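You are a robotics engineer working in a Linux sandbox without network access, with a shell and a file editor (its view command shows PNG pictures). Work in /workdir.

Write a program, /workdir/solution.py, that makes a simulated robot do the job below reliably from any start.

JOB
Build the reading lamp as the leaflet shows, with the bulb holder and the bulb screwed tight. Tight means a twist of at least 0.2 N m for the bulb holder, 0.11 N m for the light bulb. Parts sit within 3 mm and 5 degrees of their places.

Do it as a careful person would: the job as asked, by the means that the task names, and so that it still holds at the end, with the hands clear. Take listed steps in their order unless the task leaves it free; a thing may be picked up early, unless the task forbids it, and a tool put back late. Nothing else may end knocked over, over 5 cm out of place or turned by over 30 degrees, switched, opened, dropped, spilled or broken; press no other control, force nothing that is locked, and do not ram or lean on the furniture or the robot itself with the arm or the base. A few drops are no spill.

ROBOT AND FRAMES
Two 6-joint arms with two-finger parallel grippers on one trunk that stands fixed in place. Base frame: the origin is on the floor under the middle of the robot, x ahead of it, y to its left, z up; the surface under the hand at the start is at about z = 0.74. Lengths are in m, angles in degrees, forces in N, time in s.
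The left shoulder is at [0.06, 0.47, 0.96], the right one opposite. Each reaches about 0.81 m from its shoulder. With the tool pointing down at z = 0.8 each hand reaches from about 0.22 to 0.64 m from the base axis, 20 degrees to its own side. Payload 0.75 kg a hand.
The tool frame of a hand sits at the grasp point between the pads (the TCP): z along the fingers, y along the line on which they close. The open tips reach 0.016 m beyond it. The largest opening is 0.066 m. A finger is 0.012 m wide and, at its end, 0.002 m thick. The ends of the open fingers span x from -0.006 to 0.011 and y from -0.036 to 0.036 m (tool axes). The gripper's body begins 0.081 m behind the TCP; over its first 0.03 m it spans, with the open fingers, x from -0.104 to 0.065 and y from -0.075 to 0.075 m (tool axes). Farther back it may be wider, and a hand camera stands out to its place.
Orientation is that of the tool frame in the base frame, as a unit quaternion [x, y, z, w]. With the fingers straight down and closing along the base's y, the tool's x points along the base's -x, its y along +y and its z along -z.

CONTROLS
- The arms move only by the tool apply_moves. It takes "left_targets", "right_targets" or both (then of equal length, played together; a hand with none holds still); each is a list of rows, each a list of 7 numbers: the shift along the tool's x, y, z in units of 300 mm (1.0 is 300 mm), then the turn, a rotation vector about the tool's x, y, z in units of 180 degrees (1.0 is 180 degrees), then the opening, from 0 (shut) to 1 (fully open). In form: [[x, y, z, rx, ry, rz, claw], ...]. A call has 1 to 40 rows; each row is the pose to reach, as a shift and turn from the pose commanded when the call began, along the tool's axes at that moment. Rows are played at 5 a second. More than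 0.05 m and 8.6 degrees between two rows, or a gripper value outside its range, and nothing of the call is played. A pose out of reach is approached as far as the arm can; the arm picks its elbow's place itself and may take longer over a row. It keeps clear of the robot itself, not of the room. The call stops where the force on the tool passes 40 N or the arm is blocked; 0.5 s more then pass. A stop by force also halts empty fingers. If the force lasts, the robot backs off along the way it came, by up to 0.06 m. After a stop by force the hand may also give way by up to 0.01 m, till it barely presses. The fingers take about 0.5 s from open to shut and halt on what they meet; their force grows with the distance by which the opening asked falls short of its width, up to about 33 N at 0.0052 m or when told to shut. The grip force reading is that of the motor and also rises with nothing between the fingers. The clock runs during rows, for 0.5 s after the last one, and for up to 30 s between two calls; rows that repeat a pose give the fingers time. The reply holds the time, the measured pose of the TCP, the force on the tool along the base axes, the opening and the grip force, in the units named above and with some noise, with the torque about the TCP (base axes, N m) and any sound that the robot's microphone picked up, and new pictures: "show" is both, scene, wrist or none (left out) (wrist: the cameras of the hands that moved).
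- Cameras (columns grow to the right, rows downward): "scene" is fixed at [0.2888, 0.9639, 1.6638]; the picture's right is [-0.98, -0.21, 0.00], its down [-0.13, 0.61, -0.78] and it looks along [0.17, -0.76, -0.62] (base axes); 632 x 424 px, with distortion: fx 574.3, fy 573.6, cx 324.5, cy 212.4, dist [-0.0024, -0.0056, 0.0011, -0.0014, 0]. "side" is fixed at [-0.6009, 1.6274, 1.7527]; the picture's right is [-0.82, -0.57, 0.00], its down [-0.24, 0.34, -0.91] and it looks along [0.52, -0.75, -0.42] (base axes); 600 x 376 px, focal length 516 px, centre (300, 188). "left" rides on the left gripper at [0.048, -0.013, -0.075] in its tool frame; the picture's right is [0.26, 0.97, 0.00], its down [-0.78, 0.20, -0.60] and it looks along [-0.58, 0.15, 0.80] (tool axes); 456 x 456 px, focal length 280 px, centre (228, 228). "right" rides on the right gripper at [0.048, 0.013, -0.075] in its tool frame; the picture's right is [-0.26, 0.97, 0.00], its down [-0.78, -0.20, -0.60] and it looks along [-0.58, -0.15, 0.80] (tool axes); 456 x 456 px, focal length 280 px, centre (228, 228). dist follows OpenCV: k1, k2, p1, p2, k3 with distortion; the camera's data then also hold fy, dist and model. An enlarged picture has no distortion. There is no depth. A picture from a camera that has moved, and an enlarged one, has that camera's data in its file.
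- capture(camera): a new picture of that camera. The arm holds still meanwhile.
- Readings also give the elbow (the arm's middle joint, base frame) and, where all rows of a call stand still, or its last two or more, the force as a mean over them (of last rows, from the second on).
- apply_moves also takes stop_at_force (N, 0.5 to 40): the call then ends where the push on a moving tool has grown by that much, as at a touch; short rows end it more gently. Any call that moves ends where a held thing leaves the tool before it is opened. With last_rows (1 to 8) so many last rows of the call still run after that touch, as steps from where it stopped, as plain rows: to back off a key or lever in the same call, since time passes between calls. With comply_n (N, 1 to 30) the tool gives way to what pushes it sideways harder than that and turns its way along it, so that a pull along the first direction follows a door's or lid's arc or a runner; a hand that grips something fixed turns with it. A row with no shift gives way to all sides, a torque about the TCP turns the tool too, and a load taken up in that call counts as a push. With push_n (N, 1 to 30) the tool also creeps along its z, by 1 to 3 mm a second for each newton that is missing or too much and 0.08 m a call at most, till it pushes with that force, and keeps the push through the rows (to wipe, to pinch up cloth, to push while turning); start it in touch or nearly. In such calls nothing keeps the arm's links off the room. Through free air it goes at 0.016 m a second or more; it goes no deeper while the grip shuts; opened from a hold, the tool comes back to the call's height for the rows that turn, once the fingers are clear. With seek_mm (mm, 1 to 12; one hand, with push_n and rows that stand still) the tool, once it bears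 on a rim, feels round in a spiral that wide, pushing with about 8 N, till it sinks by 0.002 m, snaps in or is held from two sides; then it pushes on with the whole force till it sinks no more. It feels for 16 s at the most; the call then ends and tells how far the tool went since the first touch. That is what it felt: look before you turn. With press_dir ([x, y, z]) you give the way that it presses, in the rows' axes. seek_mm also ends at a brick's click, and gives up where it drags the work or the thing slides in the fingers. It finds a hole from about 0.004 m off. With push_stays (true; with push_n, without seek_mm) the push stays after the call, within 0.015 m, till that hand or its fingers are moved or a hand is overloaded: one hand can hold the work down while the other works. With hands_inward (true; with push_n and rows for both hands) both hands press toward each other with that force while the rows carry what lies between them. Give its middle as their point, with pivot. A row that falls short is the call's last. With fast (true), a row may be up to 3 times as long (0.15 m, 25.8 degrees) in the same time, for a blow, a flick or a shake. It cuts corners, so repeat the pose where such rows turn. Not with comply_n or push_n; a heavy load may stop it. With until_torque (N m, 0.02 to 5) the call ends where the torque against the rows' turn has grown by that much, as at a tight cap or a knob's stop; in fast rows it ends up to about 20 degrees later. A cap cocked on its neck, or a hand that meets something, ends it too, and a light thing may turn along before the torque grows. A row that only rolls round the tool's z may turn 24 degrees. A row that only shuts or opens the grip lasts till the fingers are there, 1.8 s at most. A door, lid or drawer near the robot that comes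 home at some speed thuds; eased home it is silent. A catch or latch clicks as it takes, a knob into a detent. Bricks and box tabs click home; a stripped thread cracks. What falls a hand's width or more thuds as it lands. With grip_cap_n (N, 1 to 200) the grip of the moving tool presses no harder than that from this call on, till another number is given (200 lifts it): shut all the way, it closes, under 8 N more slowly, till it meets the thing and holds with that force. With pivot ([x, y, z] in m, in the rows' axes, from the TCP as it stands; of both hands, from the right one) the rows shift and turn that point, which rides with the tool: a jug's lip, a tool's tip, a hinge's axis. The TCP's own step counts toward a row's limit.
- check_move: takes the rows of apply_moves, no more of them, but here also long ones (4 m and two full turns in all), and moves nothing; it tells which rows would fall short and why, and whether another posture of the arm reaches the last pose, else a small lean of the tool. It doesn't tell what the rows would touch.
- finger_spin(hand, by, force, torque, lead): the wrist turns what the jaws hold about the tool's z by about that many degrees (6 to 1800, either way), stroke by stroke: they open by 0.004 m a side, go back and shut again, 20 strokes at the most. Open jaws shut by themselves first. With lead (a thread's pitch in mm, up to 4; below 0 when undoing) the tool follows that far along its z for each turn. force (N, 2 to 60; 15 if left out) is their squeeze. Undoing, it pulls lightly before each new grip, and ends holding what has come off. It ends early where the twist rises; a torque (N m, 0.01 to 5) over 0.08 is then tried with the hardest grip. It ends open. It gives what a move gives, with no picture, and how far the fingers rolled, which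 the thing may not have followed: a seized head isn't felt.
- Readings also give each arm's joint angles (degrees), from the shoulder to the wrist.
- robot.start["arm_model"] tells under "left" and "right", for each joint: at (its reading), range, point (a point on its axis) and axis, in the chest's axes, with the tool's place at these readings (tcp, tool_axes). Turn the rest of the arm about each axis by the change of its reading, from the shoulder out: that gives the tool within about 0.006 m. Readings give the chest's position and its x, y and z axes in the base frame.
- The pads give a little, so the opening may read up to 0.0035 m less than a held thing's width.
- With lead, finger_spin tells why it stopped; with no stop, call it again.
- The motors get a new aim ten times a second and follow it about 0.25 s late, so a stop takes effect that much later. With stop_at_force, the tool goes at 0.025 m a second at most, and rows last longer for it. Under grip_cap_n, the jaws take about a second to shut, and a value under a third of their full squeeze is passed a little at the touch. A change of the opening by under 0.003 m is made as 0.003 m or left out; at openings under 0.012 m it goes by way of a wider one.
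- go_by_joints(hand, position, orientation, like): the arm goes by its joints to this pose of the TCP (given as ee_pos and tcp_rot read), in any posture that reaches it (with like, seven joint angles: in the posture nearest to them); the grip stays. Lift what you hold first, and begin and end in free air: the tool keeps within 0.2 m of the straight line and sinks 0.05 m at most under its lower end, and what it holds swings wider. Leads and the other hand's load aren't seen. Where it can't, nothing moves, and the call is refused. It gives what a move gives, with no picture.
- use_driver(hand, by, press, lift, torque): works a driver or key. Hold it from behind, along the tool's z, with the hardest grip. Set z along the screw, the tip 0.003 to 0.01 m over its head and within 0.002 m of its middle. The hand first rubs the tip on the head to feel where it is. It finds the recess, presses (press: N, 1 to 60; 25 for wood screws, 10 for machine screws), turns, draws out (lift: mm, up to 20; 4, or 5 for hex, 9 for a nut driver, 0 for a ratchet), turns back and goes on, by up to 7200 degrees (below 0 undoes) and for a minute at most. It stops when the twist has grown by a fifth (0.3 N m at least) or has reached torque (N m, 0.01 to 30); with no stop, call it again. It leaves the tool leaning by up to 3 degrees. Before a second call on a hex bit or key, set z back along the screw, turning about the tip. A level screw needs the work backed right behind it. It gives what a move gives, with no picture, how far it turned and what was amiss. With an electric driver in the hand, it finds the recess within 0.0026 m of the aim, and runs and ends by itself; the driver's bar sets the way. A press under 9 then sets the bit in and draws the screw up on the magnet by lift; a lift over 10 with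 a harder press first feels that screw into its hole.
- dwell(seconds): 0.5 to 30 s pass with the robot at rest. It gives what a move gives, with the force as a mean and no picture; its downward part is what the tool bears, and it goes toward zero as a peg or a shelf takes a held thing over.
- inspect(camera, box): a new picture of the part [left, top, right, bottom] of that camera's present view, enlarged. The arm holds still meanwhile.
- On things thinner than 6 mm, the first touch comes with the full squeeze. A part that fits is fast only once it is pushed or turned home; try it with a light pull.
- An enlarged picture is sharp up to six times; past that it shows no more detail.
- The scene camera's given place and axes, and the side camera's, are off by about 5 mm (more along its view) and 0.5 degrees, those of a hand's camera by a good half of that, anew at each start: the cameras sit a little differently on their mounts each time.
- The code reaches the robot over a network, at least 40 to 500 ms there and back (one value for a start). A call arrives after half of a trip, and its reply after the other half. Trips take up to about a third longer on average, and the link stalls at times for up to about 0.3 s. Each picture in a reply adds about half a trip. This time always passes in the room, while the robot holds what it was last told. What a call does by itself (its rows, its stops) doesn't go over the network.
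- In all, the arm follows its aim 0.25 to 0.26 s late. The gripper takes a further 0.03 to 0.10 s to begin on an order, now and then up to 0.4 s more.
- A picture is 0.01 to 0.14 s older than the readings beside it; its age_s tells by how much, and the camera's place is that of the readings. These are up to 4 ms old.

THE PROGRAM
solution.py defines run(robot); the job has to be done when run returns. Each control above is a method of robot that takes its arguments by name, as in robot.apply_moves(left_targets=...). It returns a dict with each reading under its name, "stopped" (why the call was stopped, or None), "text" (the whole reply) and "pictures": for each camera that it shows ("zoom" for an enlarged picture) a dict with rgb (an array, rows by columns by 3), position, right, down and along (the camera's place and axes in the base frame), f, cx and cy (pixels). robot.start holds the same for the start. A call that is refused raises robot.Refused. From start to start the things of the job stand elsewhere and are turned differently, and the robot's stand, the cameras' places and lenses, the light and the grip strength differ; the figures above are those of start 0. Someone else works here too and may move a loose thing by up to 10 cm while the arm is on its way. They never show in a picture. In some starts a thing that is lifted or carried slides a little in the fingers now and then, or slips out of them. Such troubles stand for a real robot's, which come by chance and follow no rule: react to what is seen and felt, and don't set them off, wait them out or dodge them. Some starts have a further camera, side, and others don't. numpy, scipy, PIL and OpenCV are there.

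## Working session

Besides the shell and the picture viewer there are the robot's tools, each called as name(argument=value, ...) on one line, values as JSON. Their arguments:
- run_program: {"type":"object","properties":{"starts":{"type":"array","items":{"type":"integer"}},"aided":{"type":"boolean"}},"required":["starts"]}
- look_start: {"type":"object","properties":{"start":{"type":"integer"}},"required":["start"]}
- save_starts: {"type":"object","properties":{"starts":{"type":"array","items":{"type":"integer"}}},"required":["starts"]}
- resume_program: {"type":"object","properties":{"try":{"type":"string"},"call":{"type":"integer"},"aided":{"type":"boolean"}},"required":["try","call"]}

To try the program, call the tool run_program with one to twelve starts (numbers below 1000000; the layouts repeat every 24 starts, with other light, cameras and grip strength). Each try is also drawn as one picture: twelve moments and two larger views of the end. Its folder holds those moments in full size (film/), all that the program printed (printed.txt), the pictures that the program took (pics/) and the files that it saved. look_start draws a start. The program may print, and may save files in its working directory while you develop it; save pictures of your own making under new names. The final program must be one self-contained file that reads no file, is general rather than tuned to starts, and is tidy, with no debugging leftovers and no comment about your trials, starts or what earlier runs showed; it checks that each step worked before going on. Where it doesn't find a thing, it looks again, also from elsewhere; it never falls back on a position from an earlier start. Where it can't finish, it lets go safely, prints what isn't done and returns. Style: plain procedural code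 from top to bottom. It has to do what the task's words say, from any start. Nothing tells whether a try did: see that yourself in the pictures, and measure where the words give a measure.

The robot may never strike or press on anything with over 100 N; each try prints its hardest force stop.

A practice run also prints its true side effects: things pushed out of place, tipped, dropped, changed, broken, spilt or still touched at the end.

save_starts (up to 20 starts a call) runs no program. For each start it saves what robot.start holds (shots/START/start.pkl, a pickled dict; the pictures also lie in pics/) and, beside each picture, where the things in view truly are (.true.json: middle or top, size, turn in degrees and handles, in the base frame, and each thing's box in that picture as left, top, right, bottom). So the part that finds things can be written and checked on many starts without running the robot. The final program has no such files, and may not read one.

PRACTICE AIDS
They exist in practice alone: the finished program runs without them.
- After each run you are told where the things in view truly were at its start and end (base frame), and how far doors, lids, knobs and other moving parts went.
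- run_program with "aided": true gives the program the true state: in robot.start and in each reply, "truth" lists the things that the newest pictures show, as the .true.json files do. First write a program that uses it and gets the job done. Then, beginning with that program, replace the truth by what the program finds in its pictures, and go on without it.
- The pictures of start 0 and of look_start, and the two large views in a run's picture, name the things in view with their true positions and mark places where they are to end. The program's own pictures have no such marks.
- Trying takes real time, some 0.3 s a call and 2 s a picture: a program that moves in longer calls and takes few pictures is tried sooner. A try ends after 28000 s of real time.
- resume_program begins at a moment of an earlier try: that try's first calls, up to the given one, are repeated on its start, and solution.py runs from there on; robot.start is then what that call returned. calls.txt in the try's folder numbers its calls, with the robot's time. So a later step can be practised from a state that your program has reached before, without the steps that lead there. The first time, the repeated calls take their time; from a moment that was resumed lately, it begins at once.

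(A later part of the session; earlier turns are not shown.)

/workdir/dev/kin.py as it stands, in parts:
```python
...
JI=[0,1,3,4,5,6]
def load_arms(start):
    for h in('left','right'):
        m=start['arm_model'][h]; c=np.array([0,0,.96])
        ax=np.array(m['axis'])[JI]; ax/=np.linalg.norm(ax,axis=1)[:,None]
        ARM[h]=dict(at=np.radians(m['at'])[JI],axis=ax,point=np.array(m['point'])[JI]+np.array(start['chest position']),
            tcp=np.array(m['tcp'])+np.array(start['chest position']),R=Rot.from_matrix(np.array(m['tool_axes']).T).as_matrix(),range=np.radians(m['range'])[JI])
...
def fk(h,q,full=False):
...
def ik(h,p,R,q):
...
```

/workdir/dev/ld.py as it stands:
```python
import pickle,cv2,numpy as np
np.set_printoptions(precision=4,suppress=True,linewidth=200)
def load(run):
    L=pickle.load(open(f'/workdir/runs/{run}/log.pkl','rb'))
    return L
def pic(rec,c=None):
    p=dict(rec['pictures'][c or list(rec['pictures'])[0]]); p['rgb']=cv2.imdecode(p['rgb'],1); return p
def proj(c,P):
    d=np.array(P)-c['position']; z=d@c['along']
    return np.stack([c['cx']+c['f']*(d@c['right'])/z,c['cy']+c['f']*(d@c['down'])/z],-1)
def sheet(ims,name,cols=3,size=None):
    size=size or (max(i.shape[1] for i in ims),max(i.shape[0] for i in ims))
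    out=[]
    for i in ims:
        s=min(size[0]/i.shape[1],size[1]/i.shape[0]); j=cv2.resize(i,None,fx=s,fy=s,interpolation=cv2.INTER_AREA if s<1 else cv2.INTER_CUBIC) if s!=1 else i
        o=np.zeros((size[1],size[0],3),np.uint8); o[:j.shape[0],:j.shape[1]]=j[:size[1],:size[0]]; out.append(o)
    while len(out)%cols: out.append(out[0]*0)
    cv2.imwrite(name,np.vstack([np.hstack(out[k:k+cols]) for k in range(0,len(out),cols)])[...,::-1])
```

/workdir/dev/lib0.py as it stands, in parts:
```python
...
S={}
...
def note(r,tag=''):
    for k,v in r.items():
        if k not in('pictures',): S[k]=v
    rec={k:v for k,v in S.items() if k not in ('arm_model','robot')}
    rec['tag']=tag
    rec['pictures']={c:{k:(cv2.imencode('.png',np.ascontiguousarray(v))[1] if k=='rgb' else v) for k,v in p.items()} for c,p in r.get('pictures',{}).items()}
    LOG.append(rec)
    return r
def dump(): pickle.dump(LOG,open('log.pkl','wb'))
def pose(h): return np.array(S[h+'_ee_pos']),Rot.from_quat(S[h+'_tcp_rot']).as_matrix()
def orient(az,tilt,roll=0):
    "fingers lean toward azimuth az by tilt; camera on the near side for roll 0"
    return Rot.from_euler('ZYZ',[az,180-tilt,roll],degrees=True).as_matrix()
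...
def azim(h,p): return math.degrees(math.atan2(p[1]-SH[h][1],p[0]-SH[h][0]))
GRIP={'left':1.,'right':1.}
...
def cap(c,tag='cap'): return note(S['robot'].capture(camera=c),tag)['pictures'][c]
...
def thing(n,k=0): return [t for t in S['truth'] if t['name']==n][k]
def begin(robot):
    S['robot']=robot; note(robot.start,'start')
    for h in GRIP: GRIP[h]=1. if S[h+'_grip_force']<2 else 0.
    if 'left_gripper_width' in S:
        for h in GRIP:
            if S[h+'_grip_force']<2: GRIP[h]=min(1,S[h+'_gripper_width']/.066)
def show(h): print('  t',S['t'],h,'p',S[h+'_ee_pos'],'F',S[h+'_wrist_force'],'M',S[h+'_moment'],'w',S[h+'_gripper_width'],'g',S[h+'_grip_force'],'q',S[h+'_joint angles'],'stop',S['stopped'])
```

```bash
cd /workdir; cat runs/009_start1/printed.txt
```

```text
after gbj t 28.1
[[ 3.6  2.6  2.4  2.2  2.   1.8  1.7  1.6  1.6  1.6  1.5  1.4  1.5  1.4  1.4  1.4  1.3  1.2  1.2  1.1]
 [-1.9 -2.2 -2.1 -2.  -1.7 -1.6 -1.5 -1.5 -1.4 -1.2 -1.1 -1.1 -1.  -0.9 -0.9 -0.9 -0.9 -1.  -1.  -1. ]
 [ 6.7  6.7  6.5  6.4  6.   6.   6.   6.   6.   6.3  6.3  6.4  6.5  6.6  6.6  6.7  6.8  6.9  7.   7.1]]
[[ 0.   0.1  0.1  0.1  0.2  0.2  0.2  0.2  0.3  0.3  0.3  0.3  0.3  0.3  0.4  0.4  0.4  0.4  0.4  0.4]
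 [ 1.2  1.   0.9  0.9  0.8  0.8  0.8  0.7  0.7  0.7  0.6  0.6  0.6  0.6  0.6  0.6  0.6  0.6  0.6  0.5]
 [-0.6 -0.6 -0.5 -0.5 -0.5 -0.5 -0.5 -0.5 -0.5 -0.4 -0.4 -0.4 -0.4 -0.4 -0.4 -0.4 -0.4 -0.4 -0.4 -0.4]]
[[14. 14. 13. 12. 10.  9.  8.  8.  8.  6.  6.  6.  5.  5.  5.  5.  5.  4.  4.  3.]
 [ 4.  3.  3.  1.  1.  1.  2.  1. -0.  0.  1.  1.  0. -0. -1. -0.  0. -1. -1.  0.]]
centred t 56.5
[[ 1.1  1.1  1.   0.9  0.9  0.9  0.9  0.9  0.8  0.8  0.7  0.7  0.6  0.5  0.5  0.5  0.5  0.5  0.4  0.4]
 [-0.3 -0.2 -0.1 -0.1 -0.1 -0.1 -0.  -0.   0.   0.2  0.2  0.2  0.3  0.2  0.4  0.4  0.4  0.4  0.4  0.3]
 [ 1.5  1.3  1.2  1.   0.9  0.8  0.6  0.5  0.4  0.1 -0.  -0.1 -0.3 -0.4 -0.5 -0.6 -0.8 -0.9 -1.  -1. ]]
[[ 0.   0.   0.   0.  -0.1 -0.1 -0.1 -0.1 -0.1 -0.1 -0.1 -0.2 -0.2 -0.2 -0.2 -0.2 -0.2 -0.2 -0.2 -0.2]
 [ 0.2  0.2  0.2  0.2  0.2  0.2  0.2  0.2  0.2  0.2  0.2  0.2  0.1  0.1  0.1  0.1  0.1  0.1  0.1  0.1]
 [ 0.1  0.1  0.1 -0.  -0.  -0.  -0.  -0.  -0.  -0.  -0.  -0.  -0.  -0.  -0.  -0.  -0.  -0.  -0.  -0. ]]
[[-3. -3. -3. -4. -3. -4. -3. -2. -2. -3. -3. -2. -1. -1. -2. -2. -1. -1. -2. -2.]
 [ 1.  1.  0.  0.  1.  0.  1.  0.  1.  1.  0.  0.  1.  1.  2.  0.  1.  0. -0.  1.]]
elbow t 84.7
[[ 3.2  2.8  2.7  2.5  2.   1.8  1.7  1.6  1.6  1.4  1.3  1.3  1.2  1.1  1.1  0.9  1.   0.9  0.9  0.8]
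 [ 0.4  0.3  0.3  0.2  0.4  0.3  0.2  0.  -0.1 -0.1 -0.1  0.  -0.  -0.1 -0.1 -0.1 -0.1 -0.1 -0.1 -0.1]
 [ 1.9  1.5  1.   0.7  0.4  0.2 -0.1 -0.1 -0.3 -0.4 -0.6 -0.7 -0.9 -1.  -1.1 -1.2 -1.2 -1.4 -1.5 -1.6]]
[[-0.3 -0.3 -0.3 -0.3 -0.3 -0.3 -0.3 -0.3 -0.3 -0.4 -0.4 -0.4 -0.4 -0.4 -0.4 -0.4 -0.4 -0.4 -0.4 -0.4]
 [ 0.7  0.6  0.6  0.6  0.5  0.5  0.5  0.4  0.4  0.4  0.4  0.4  0.4  0.3  0.3  0.3  0.3  0.3  0.3  0.3]
 [-0.  -0.  -0.  -0.  -0.  -0.  -0.  -0.  -0.1 -0.1 -0.1 -0.1 -0.1 -0.1 -0.1 -0.1 -0.1 -0.1 -0.1 -0.1]]
[[ 4.  5.  3.  2.  1.  1.  1. -0. -0. -1. -0.  0. -1. -1. -1. -1. -0. -1.  1. -0.]
 [ 3.  2.  2.  2.  1.  1.  0.  1.  0.  1.  1.  1.  1.  1.  1. -1.  0.  0.  1.  1.]]
pitch t 113.1
[[ 2.2  1.8  1.6  1.5  1.3  1.2  1.   0.9  0.8  0.7  0.6  0.5  0.4  0.4  0.3  0.3  0.2  0.2  0.2  0.2]
 [ 0.4  0.4  0.4  0.4  0.4  0.4  0.4  0.3  0.4  0.4  0.4  0.4  0.4  0.4  0.4  0.4  0.5  0.5  0.5  0.5]
 [-3.3 -3.5 -3.7 -3.9 -4.  -4.1 -4.2 -4.2 -4.1 -4.1 -4.2 -4.2 -4.2 -4.2 -4.3 -4.3 -4.3 -4.3 -4.3 -4.3]]
[[-0.4 -0.4 -0.4 -0.4 -0.4 -0.4 -0.4 -0.4 -0.4 -0.4 -0.4 -0.4 -0.4 -0.4 -0.4 -0.4 -0.4 -0.4 -0.4 -0.4]
 [ 0.1  0.   0.  -0.1 -0.1 -0.1 -0.2 -0.2 -0.2 -0.2 -0.2 -0.2 -0.2 -0.3 -0.3 -0.3 -0.3 -0.3 -0.3 -0.3]
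 [ 0.5  0.5  0.5  0.5  0.5  0.5  0.5  0.4  0.4  0.4  0.4  0.4  0.4  0.4  0.4  0.4  0.4  0.4  0.4  0.4]]
[[ 7.  5.  5.  4.  4.  4.  3.  3.  3.  2.  2.  2.  1.  1.  1.  2.  1.  1.  1.  1.]
 [ 2.  2.  1.  1.  0. -1. -0. -0. -0.  1. -1. -0. -1.  0.  0.  0. -1. -1. -0. -1.]]
```

```bash
cd /workdir; cat > dev/mot.py <<'E'
CMD={}
BAND=np.radians([.17,1.2,.42,.15,.25,.2])
def qread(h): return ik(h,*pose(h),np.radians(S[h+'_joint angles'])[JI])
def play(h,poses,tag,**kw):
    p0,R0=CMD[h]
    rows=[[float(x) for x in list(R0.T@(p-p0)/.3)+list(Rot.from_matrix(R0.T@R).as_rotvec()/np.pi)+[GRIP[h]]] for p,R in poses]
    CMD[h]=poses[-1]; S['cmd']=dict(CMD)
    return note(S['robot'].apply_moves(**{h+'_targets':rows},**kw),tag)
def grav(h,q):
    p,R,J,ax,pt=fk(h,q,True)
    cs=[((pt[1]+pt[2])/2,.8,1),((pt[2]+pt[4])/2,.8,2),(p-R[:,2]*.13,.9,5)]
    tau=np.zeros(6)
    for c,m,last in cs:
        for j in range(last+1): tau[j]+=np.cross(c-pt[j],[0,0,-9.81*m])@ax[j]
    return tau
def centre(h,q):
    g=grav(h,q); return -np.radians([0,.182*g[1],.09*g[2],0,0,0]),BAND*[1,.45+.07*abs(g[1]),1,1,1,1]
def sync(h,p,R):
    note(S['robot'].go_by_joints(hand=h,position=list(map(float,p)),orientation=Rot.from_matrix(R).as_quat().tolist()),'gbj'); CMD[h]=(np.array(p),R)
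def fine(h,p,R,step=.012,tag='fine',hold=2,**kw):
    q0=qread(h); p0,R0=fk(h,q0); w=Rot.from_matrix(R@R0.T).as_rotvec()
    n=int(np.ceil(max(np.linalg.norm(p-p0)/step,np.degrees(np.linalg.norm(w))/5)*1.57))+1
    q=q0; qs=[q0]
    for i in range(1,n+1):
        s=.5-.5*np.cos(np.pi*i/n); q=ik(h,p0+(p-p0)*s,Rot.from_rotvec(w*s).as_matrix()@R0,q); qs.append(q)
    out=[]; sg=np.zeros(6)
    for i in range(1,n+1):
        d=qs[min(n,i+2)]-qs[max(0,i-3)]; sg=np.clip(d/np.radians(.06),-1,1)
        c,b=centre(h,qs[i]); out.append(qs[i]+c+b*sg)
    out+=[out[-1]]*hold+[qs[-1]+c]
    S['want']=(q0,qs[-1],sg,p,R)
    return play(h,[fk(h,q) for q in out],tag,**kw)
E
cat > dev/e6.py <<'E'
def run(robot):
    begin(robot); load_arms(robot.start)
    rng=np.random.default_rng(2)
    for h,sg in(('left',1),('right',-1)):
        for p,tilt in (([.36,-0.03,.95],20 if sg>0 else 0),([.45,.3*sg,.9],0)):
            p=np.array(p); R=orient(azim(h,p),tilt); sync(h,p,R)
            for k in range(12):
                t=p+rng.normal(size=3)*(.004 if k%2 else .015)
                for it in range(3): fine(h,t,R,tag=f'f{it}{h}')
        sync(h,[.33,.3*sg,1.05],orient(0,0))
    dump()
E
cat dev/lib0.py dev/kin.py dev/mot.py dev/e6.py > solution.py
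cat > dev/an6.py <<'E'
from ld import *
import math,sys
from scipy.spatial.transform import Rotation as Rot
exec(open('kin.py').read())
for run in sys.argv[1:]:
  L=load(run); st=pickle.load(open('/workdir/shots/%s/start.pkl'%(int(run.split('start')[1])%24),'rb')); load_arms(st)
  for it in range(3):
    E=[];Q=[];D=[]
    for r in L:
        if r['tag'][:2]==f'f{it}':
            h=r['tag'][2:]; q0,q1,sg,p,R=r['want']
            q=ik(h,np.array(r[h+'_ee_pos']),Rot.from_quat(r[h+'_tcp_rot']).as_matrix(),q1)
            E.append(R.T@(np.array(r[h+'_ee_pos'])-p)*1000); Q.append(np.degrees(q-q1)); D.append(sg)
    E,Q,D=map(np.array,(E,Q,D))
    print(run,it,'mean',E.mean(0).round(2),'rms',np.sqrt((E**2).mean(0)).round(2),'max',np.abs(E).max(0).round(1))
    print('    bias',Q.mean(0).round(2),'over',((Q*D).sum(0)/(D*D).sum(0)).round(2),'sd',Q.std(0).round(2))
E
```

```text
(no output)
```

run_program(starts=[1,13], aided=true)

```text
start 1: the program ran to its end; ended at 302 s after 150 calls; force stops 0; side effects: none; picture: runs/010_start1/film.png
truly, at the start (base frame, m): lamp foot middle [0.549, -0.116, 0.823], turned -97.0 degrees; brass collar middle [0.548, 0.183, 0.752], turned -7.0 degrees; cherry ball middle [0.658, 0.261, 0.764], turned -7.0 degrees; brass ring middle [0.449, 0.195, 0.751], turned -7.0 degrees; marble drum middle [0.647, 0.171, 0.758], turned -7.0 degrees; brass ring middle [0.559, 0.273, 0.751], turned -7.0 degrees; cherry cone middle [0.46, 0.285, 0.76], turned -7.0 degrees; brass dish middle [0.458, -0.332, 0.753], turned 2.0 degrees; opal sleeve middle [0.538, -0.328, 0.794], turned 2.0 degrees; lamp shade middle [0.653, -0.374, 0.775], turned 2.0 degrees; bulb holder middle [0.537, -0.429, 0.763], turned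 2.0 degrees; light bulb middle [0.472, -0.431, 0.779], turned 2.0 degrees; grey shade tray middle [0.575, -0.377, 0.752], turned -88.0 degrees
truly, at the end (base frame, m): lamp foot middle [0.549, -0.116, 0.823], turned -97.0 degrees; brass collar middle [0.548, 0.183, 0.752], turned -7.0 degrees; cherry ball middle [0.658, 0.261, 0.764], turned -7.0 degrees; brass ring middle [0.449, 0.195, 0.751], turned -7.0 degrees; marble drum middle [0.647, 0.171, 0.758], turned -7.0 degrees; brass ring middle [0.559, 0.273, 0.751], turned -7.0 degrees; cherry cone middle [0.46, 0.285, 0.76], turned -7.0 degrees; brass dish middle [0.458, -0.332, 0.753], turned 2.0 degrees; opal sleeve middle [0.538, -0.328, 0.794], turned 2.0 degrees; lamp shade middle [0.653, -0.374, 0.775], turned 2.0 degrees; bulb holder middle [0.537, -0.429, 0.763], turned 2.0 degrees; light bulb middle [0.472, -0.431, 0.779], turned 2.0 degrees; divider middle [0.385, 0.543, 0.784], turned -90.0 degrees; brass finial middle [0.275, 0.53, 0.754], turned 0.0 degrees; grey bead tray middle [0.554, 0.228, 0.747], turned -97.0 degrees; grey shade tray middle [0.575, -0.377, 0.752], turned -88.0 degrees

start 13: the program ran to its end; ended at 258 s after 150 calls; force stops 0; side effects: none; picture: runs/010_start13/film.png
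truly, at the start (base frame, m): lamp foot middle [0.543, -0.025, 0.823], turned -114.0 degrees; brass collar middle [0.559, 0.17, 0.752], turned -6.0 degrees; cherry ball middle [0.667, 0.249, 0.764], turned -6.0 degrees; brass ring middle [0.459, 0.18, 0.751], turned -6.0 degrees; marble drum middle [0.658, 0.16, 0.758], turned -6.0 degrees; brass ring middle [0.568, 0.259, 0.751], turned -6.0 degrees; cherry cone middle [0.468, 0.269, 0.76], turned -6.0 degrees; brass dish middle [0.466, -0.35, 0.753], turned 1.0 degrees; opal sleeve middle [0.546, -0.349, 0.794], turned 1.0 degrees; lamp shade middle [0.659, -0.398, 0.775], turned 1.0 degrees; bulb holder middle [0.542, -0.449, 0.763], turned 1.0 degrees; light bulb middle [0.477, -0.45, 0.779], turned 1.0 degrees; grey bead tray middle [0.563, 0.215, 0.747], turned -96.0 degrees
truly, at the end (base frame, m): lamp foot middle [0.543, -0.025, 0.823], turned -114.0 degrees; brass collar middle [0.559, 0.17, 0.752], turned -6.0 degrees; cherry ball middle [0.667, 0.249, 0.764], turned -6.0 degrees; brass ring middle [0.459, 0.18, 0.751], turned -6.0 degrees; marble drum middle [0.658, 0.16, 0.758], turned -6.0 degrees; brass ring middle [0.568, 0.259, 0.751], turned -6.0 degrees; cherry cone middle [0.468, 0.269, 0.76], turned -6.0 degrees; brass dish middle [0.466, -0.35, 0.753], turned 1.0 degrees; opal sleeve middle [0.546, -0.349, 0.794], turned 1.0 degrees; lamp shade middle [0.659, -0.398, 0.775], turned 1.0 degrees; bulb holder middle [0.542, -0.449, 0.763], turned 1.0 degrees; light bulb middle [0.477, -0.45, 0.779], turned 1.0 degrees; divider middle [0.385, 0.543, 0.784], turned -90.0 degrees; grey bead tray middle [0.563, 0.215, 0.747], turned -96.0 degrees; spindle middle [0.495, 0.54, 0.796], turned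 0.0 degrees; grey shade tray middle [0.581, -0.399, 0.752], turned -89.0 degrees
```

```bash
cd /workdir/dev; python3 an6.py 010_start1 010_start13
```

```text
010_start1 0 mean [0.29 0.01 0.37] rms [0.73 0.56 1.24] max [2.2 1.2 4.7]
    bias [-0.01  0.07 -0.04 -0.02  0.1  -0.01] over [-0.01 -0.07  0.07 -0.01  0.09  0.04] sd [0.07 0.18 0.25 0.08 0.2  0.14]
010_start1 1 mean [0.18 0.09 0.27] rms [0.68 0.38 1.07] max [1.7 1.4 3.7]
    bias [-0.    0.01  0.04  0.   -0.   -0.02] over [ 0.   -0.05 -0.01  0.02  0.   -0.03] sd [0.04 0.14 0.18 0.08 0.15 0.12]
010_start1 2 mean [ 0.11 -0.06 -0.07] rms [0.59 0.32 0.91] max [2.5 0.7 2.4]
    bias [-0.01  0.   -0.02  0.01  0.06  0.  ] over [-0.02 -0.04  0.03 -0.    0.   -0.01] sd [0.03 0.11 0.17 0.08 0.15 0.13]
010_start13 0 mean [ 0.01 -0.14  0.47] rms [0.6  0.67 1.29] max [1.6 1.8 3.6]
    bias [-0.01  0.1  -0.07  0.    0.06 -0.04] over [ 0.03 -0.    0.08  0.02  0.09  0.04] sd [0.09 0.16 0.23 0.14 0.22 0.17]
010_start13 1 mean [ 0.18 -0.25  0.29] rms [0.83 0.5  1.04] max [2.  1.6 2.4]
    bias [-0.01  0.02  0.01  0.02  0.01 -0.02] over [ 0.03 -0.05  0.1  -0.01  0.08 -0.01] sd [0.06 0.11 0.22 0.12 0.17 0.15]
010_start13 2 mean [ 0.18 -0.14  0.32] rms [0.74 0.4  1.07] max [2.1 1.1 2.7]
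    bias [-0.01  0.01  0.04  0.03  0.   -0.05] over [-0.   -0.03  0.05 -0.05  0.05 -0.01] sd [0.05 0.1  0.24 0.11 0.19 0.13]
```

```bash
cd /workdir
cat > dev/e7.py <<'E'
def run(robot):
    begin(robot); load_arms(robot.start)
    F=np.array(thing('lamp foot')['centre'])
    sync('left',[.33,.33,1.0],orient(-30,0))
    h='right'; az=azim(h,F); R=orient(az,65); g=np.array([F[0],F[1],.81]); u=np.array([np.cos(np.radians(az)),np.sin(np.radians(az)),0])
    sync(h,g-u*.1+[0,0,.12],R); show(h)
    fine(h,g-u*.07,R,.02); cap(h); fine(h,g+u*.005,R); show(h); cap(h)
    GRIP[h]=0; play(h,[CMD[h]]*5,'shut'); show(h); cap('scene')
    T=np.array([.30,-.03,.81]); R2=orient(50,65)
    for s in(.1,.2,.6,1):
        fine(h,g+(T-g)*s,orient(az+(50-az)*s,65)); show(h); cap('scene'); print((pose(h)[0]-g-(T-g)*s)*1000,thing('lamp foot'))
    # weigh
    p=pose(h)[0]
    for dz in(.005,.01,.02,.03,.04):
        play(h,[fk(h,ik(h,CMD[h][0]+[0,0,.008],CMD[h][1],qread(h)))]*4,'up'); show(h); cap('scene');print(thing('lamp foot'))
    fine(h,p,R2); fine(h,p,R2)
    GRIP[h]=1; play(h,[CMD[h]]*5,'open'); show(h)
    fine(h,p-R2[:,2]*.06,R2); fine(h,p-R2[:,2]*.06+[0,0,.15],R2,.03)
    cap('scene');print(thing('lamp foot'))
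    dump()
E
cat dev/lib0.py dev/kin.py dev/mot.py dev/e7.py > solution.py
```

```text
(no output)
```

run_program(starts=[1], aided=true)

```text
start 1: the program ran to its end; ended at 58 s after 32 calls; force stops 0; side effects: none; picture: runs/011_start1/film.png
truly, at the start (base frame, m): lamp foot middle [0.549, -0.116, 0.823], turned -97.0 degrees; brass collar middle [0.548, 0.183, 0.752], turned -7.0 degrees; cherry ball middle [0.658, 0.261, 0.764], turned -7.0 degrees; brass ring middle [0.449, 0.195, 0.751], turned -7.0 degrees; marble drum middle [0.647, 0.171, 0.758], turned -7.0 degrees; brass ring middle [0.559, 0.273, 0.751], turned -7.0 degrees; cherry cone middle [0.46, 0.285, 0.76], turned -7.0 degrees; brass dish middle [0.458, -0.332, 0.753], turned 2.0 degrees; opal sleeve middle [0.538, -0.328, 0.794], turned 2.0 degrees; lamp shade middle [0.653, -0.374, 0.775], turned 2.0 degrees; bulb holder middle [0.537, -0.429, 0.763], turned 2.0 degrees; light bulb middle [0.472, -0.431, 0.779], turned 2.0 degrees; grey shade tray middle [0.575, -0.377, 0.752], turned -88.0 degrees
truly, at the end (base frame, m): lamp foot middle [0.291, -0.039, 0.823], turned -65.0 degrees; brass collar middle [0.548, 0.183, 0.752], turned -7.0 degrees; cherry ball middle [0.658, 0.261, 0.764], turned -7.0 degrees; brass ring middle [0.449, 0.195, 0.751], turned -7.0 degrees; marble drum middle [0.647, 0.171, 0.758], turned -7.0 degrees; brass ring middle [0.559, 0.273, 0.751], turned -7.0 degrees; cherry cone middle [0.46, 0.285, 0.76], turned -7.0 degrees; brass dish middle [0.458, -0.332, 0.753], turned 2.0 degrees; opal sleeve middle [0.538, -0.328, 0.794], turned 2.0 degrees; lamp shade middle [0.653, -0.374, 0.775], turned 2.0 degrees;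 bulb holder middle [0.537, -0.429, 0.763], turned 2.0 degrees; light bulb middle [0.472, -0.431, 0.779], turned 2.0 degrees; divider middle [0.385, 0.543, 0.784], turned -90.0 degrees; brass finial middle [0.275, 0.53, 0.754], turned 0.0 degrees; spindle middle [0.495, 0.54, 0.796], turned 0.0 degrees; divider middle [0.385, 0.591, 0.784], turned -90.0 degrees
5, 0.823], 'size': [0.12, 0.12, 0.167], 'yaw': -93.0, 'tilt': 0, 'foot_top_z': [0.74, 0.907]}
  t 27.7 right p [0.4017, -0.0706, 0.8017] F [1.9, -2.7, 0.6] M [0.13, -0.14, 0.01] w 0.0074 g 24.5 q [52.6, 36.8, 0.0, 119.5, 12.8, -40.4, -5.7] stop None
[ 2.1 -6.2 -8.3] {'name': 'lamp foot', 'centre': [0.395, -0.067, 0.823], 'size': [0.12, 0.12, 0.167], 'yaw': -75.0, 'tilt': 0, 'foot_top_z': [0.74, 0.907]}
  t 32.8 right p [0.2988, -0.0361, 0.7973] F [-0.8, -2.6, -3.2] M [0.22, -0.22, -0.17] w 0.0074 g 24.2 q [67.6, 35.4, 0.0, 125.0, 23.3, -44.7, -8.7] stop None
[ -1.2  -6.1 -12.7] {'name': 'lamp foot', 'centre': [0.292, -0.034, 0.823], 'size': [0.12, 0.12, 0.167], 'yaw': -66.0, 'tilt': 0, 'foot_top_z': [0.74, 0.907]}
  t 35.0 right p [0.2984, -0.0365, 0.7973] F [3.2, 6.6, -12.5] M [0.33, -0.22, -0.08] w 0.0074 g 24.0 q [67.5, 35.0, 0.0, 125.0, 23.3, -43.7, -8.9] stop None
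{'name': 'lamp foot', 'centre': [0.292, -0.034, 0.823], 'size': [0.12, 0.12, 0.167], 'yaw': -65.0, 'tilt': 0, 'foot_top_z': [0.74, 0.907]}
  t 37.1 right p [0.2978, -0.0381, 0.7977] F [3.2, 8.0, -17.9] M [0.26, -0.23, 0.03] w 0.0074 g 23.9 q [67.5, 34.3, 0.0, 125.2, 23.8, -42.2, -9.8] stop None
{'name': 'lamp foot', 'centre': [0.291, -0.036, 0.824], 'size': [0.12, 0.12, 0.167], 'yaw': -66.0, 'tilt': 0, 'foot_top_z': [0.74, 0.907]}
  t 39.2 right p [0.2969, -0.0384, 0.804] F [4.4, 7.6, -18.8] M [0.22, -0.24, 0.0] w 0.0073 g 24.1 q [67.6, 32.9, 0.0, 125.5, 24.4, -41.0, -10.7] stop None
{'name': 'lamp foot', 'centre': [0.29, -0.036, 0.83], 'size': [0.12, 0.12, 0.167], 'yaw': -65.0, 'tilt': 1, 'foot_top_z': [0.746, 0.914]}
  t 41.3 right p [0.2969, -0.038, 0.8112] F [4.0, 7.4, -18.8] M [0.28, -0.25, -0.06] w 0.0073 g 23.5 q [67.6, 31.5, 0.0, 125.7, 24.9, -39.9, -11.5] stop None
{'name': 'lamp foot', 'centre': [0.29, -0.035, 0.837], 'size': [0.12, 0.12, 0.167], 'yaw': -65.0, 'tilt': 1, 'foot_top_z': [0.753, 0.922]}
  t 43.3 right p [0.2968, -0.0372, 0.8184] F [2.9, 6.8, -24.5] M [0.31, -0.27, -0.01] w 0.0073 g 23.3 q [67.5, 30.2, 0.0, 125.8, 25.5, -38.6, -12.3] stop None
{'name': 'lamp foot', 'centre': [0.29, -0.035, 0.845], 'size': [0.12, 0.12, 0.167], 'yaw': -65.0, 'tilt': 1, 'foot_top_z': [0.76, 0.929]}
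  t 50.2 right p [0.2988, -0.0373, 0.7973] F [-0.8, -2.4, -0.6] M [0.19, -0.19, 0.05] w 0.066 g 0.0 q [67.4, 36.2, 0.0, 125.6, 21.4, -47.7, -7.3] stop None
{'name': 'lamp foot', 'centre': [0.291, -0.039, 0.823], 'size': [0.12, 0.12, 0.167], 'yaw': -65.0, 'tilt': 0, 'foot_top_z': [0.74, 0.907]}
```

```bash
cd /workdir; cut -c1-220 runs/011_start1/printed.txt
```

```text
  t 5.0 right p [0.4669, -0.1735, 0.9284] F [0.9, 1.2, 4.8] M [-0.2, 0.24, 0.02] w 0.066 g 0.1 q [36.0, 12.8, 0.0, 125.7, -0.5, -22.9, 0.4] stop None
  t 12.8 right p [0.5531, -0.1138, 0.8083] F [0.3, -1.4, -0.7] M [-0.07, 0.05, 0.02] w 0.066 g 0.0 q [36.0, 43.7, 0.0, 100.1, 0.7, -28.4, -0.8] stop None
  t 15.8 right p [0.5566, -0.1183, 0.8089] F [0.7, -2.6, 0.4] M [0.08, 0.0, 0.06] w 0.0068 g 24.3 q [35.5, 43.6, 0.0, 100.0, 1.0, -28.4, -0.5] stop None
  t 19.0 right p [0.5319, -0.119, 0.8081] F [6.2, -3.0, 0.0] M [0.18, -0.06, -0.03] w 0.0074 g 23.7 q [37.1, 41.6, 0.0, 105.3, 2.4, -31.6, -1.1] stop None
[  7.8 -11.6  -1.9] {'name': 'lamp foot', 'centre': [0.526, -0.114, 0.823], 'size': [0.12, 0.12, 0.167], 'yaw': -96.0, 'tilt': 0, 'foot_top_z': [0.74, 0.907]}
  t 22.4 right p [0.506, -0.1096, 0.8068] F [2.7, -5.1, -0.8] M [0.14, -0.25, -0.15] w 0.0074 g 23.6 q [39.7, 40.3, 0.0, 108.9, 3.9, -33.8, -1.9] stop None
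[  6.8 -10.8  -3.2] {'name': 'lamp foot', 'centre': [0.5, -0.105, 0.823], 'size': [0.12, 0.12, 0.167], 'yaw': -93.0, 'tilt': 0, 'foot_top_z': [0.74, 0.907]}
  t 27.7 right p [0.4017, -0.0706, 0.8017] F [1.9, -2.7, 0.6] M [0.13, -0.14, 0.01] w 0.0074 g 24.5 q [52.6, 36.8, 0.0, 119.5, 12.8, -40.4, -5.7] stop None
[ 2.1 -6.2 -8.3] {'name': 'lamp foot', 'centre': [0.395, -0.067, 0.823], 'size': [0.12, 0.12, 0.167], 'yaw': -75.0, 'tilt': 0, 'foot_top_z': [0.74, 0.907]}
  t 32.8 right p [0.2988, -0.0361, 0.7973] F [-0.8, -2.6, -3.2] M [0.22, -0.22, -0.17] w 0.0074 g 24.2 q [67.6, 35.4, 0.0, 125.0, 23.3, -44.7, -8.7] stop None
[ -1.2  -6.1 -12.7] {'name': 'lamp foot', 'centre': [0.292, -0.034, 0.823], 'size': [0.12, 0.12, 0.167], 'yaw': -66.0, 'tilt': 0, 'foot_top_z': [0.74, 0.907]}
  t 35.0 right p [0.2984, -0.0365, 0.7973] F [3.2, 6.6, -12.5] M [0.33, -0.22, -0.08] w 0.0074 g 24.0 q [67.5, 35.0, 0.0, 125.0, 23.3, -43.7, -8.9] stop None
{'name': 'lamp foot', 'centre': [0.292, -0.034, 0.823], 'size': [0.12, 0.12, 0.167], 'yaw': -65.0, 'tilt': 0, 'foot_top_z': [0.74, 0.907]}
  t 37.1 right p [0.2978, -0.0381, 0.7977] F [3.2, 8.0, -17.9] M [0.26, -0.23, 0.03] w 0.0074 g 23.9 q [67.5, 34.3, 0.0, 125.2, 23.8, -42.2, -9.8] stop None
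{'name': 'lamp foot', 'centre': [0.291, -0.036, 0.824], 'size': [0.12, 0.12, 0.167], 'yaw': -66.0, 'tilt': 0, 'foot_top_z': [0.74, 0.907]}
  t 39.2 right p [0.2969, -0.0384, 0.804] F [4.4, 7.6, -18.8] M [0.22, -0.24, 0.0] w 0.0073 g 24.1 q [67.6, 32.9, 0.0, 125.5, 24.4, -41.0, -10.7] stop None
{'name': 'lamp foot', 'centre': [0.29, -0.036, 0.83], 'size': [0.12, 0.12, 0.167], 'yaw': -65.0, 'tilt': 1, 'foot_top_z': [0.746, 0.914]}
  t 41.3 right p [0.2969, -0.038, 0.8112] F [4.0, 7.4, -18.8] M [0.28, -0.25, -0.06] w 0.0073 g 23.5 q [67.6, 31.5, 0.0, 125.7, 24.9, -39.9, -11.5] stop None
{'name': 'lamp foot', 'centre': [0.29, -0.035, 0.837], 'size': [0.12, 0.12, 0.167], 'yaw': -65.0, 'tilt': 1, 'foot_top_z': [0.753, 0.922]}
  t 43.3 right p [0.2968, -0.0372, 0.8184] F [2.9, 6.8, -24.5] M [0.31, -0.27, -0.01] w 0.0073 g 23.3 q [67.5, 30.2, 0.0, 125.8, 25.5, -38.6, -12.3] stop None
{'name': 'lamp foot', 'centre': [0.29, -0.035, 0.845], 'size': [0.12, 0.12, 0.167], 'yaw': -65.0, 'tilt': 1, 'foot_top_z': [0.76, 0.929]}
  t 50.2 right p [0.2988, -0.0373, 0.7973] F [-0.8, -2.4, -0.6] M [0.19, -0.19, 0.05] w 0.066 g 0.0 q [67.4, 36.2, 0.0, 125.6, 21.4, -47.7, -7.3] stop None
{'name': 'lamp foot', 'centre': [0.291, -0.039, 0.823], 'size': [0.12, 0.12, 0.167], 'yaw': -65.0, 'tilt': 0, 'foot_top_z': [0.74, 0.907]}
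```

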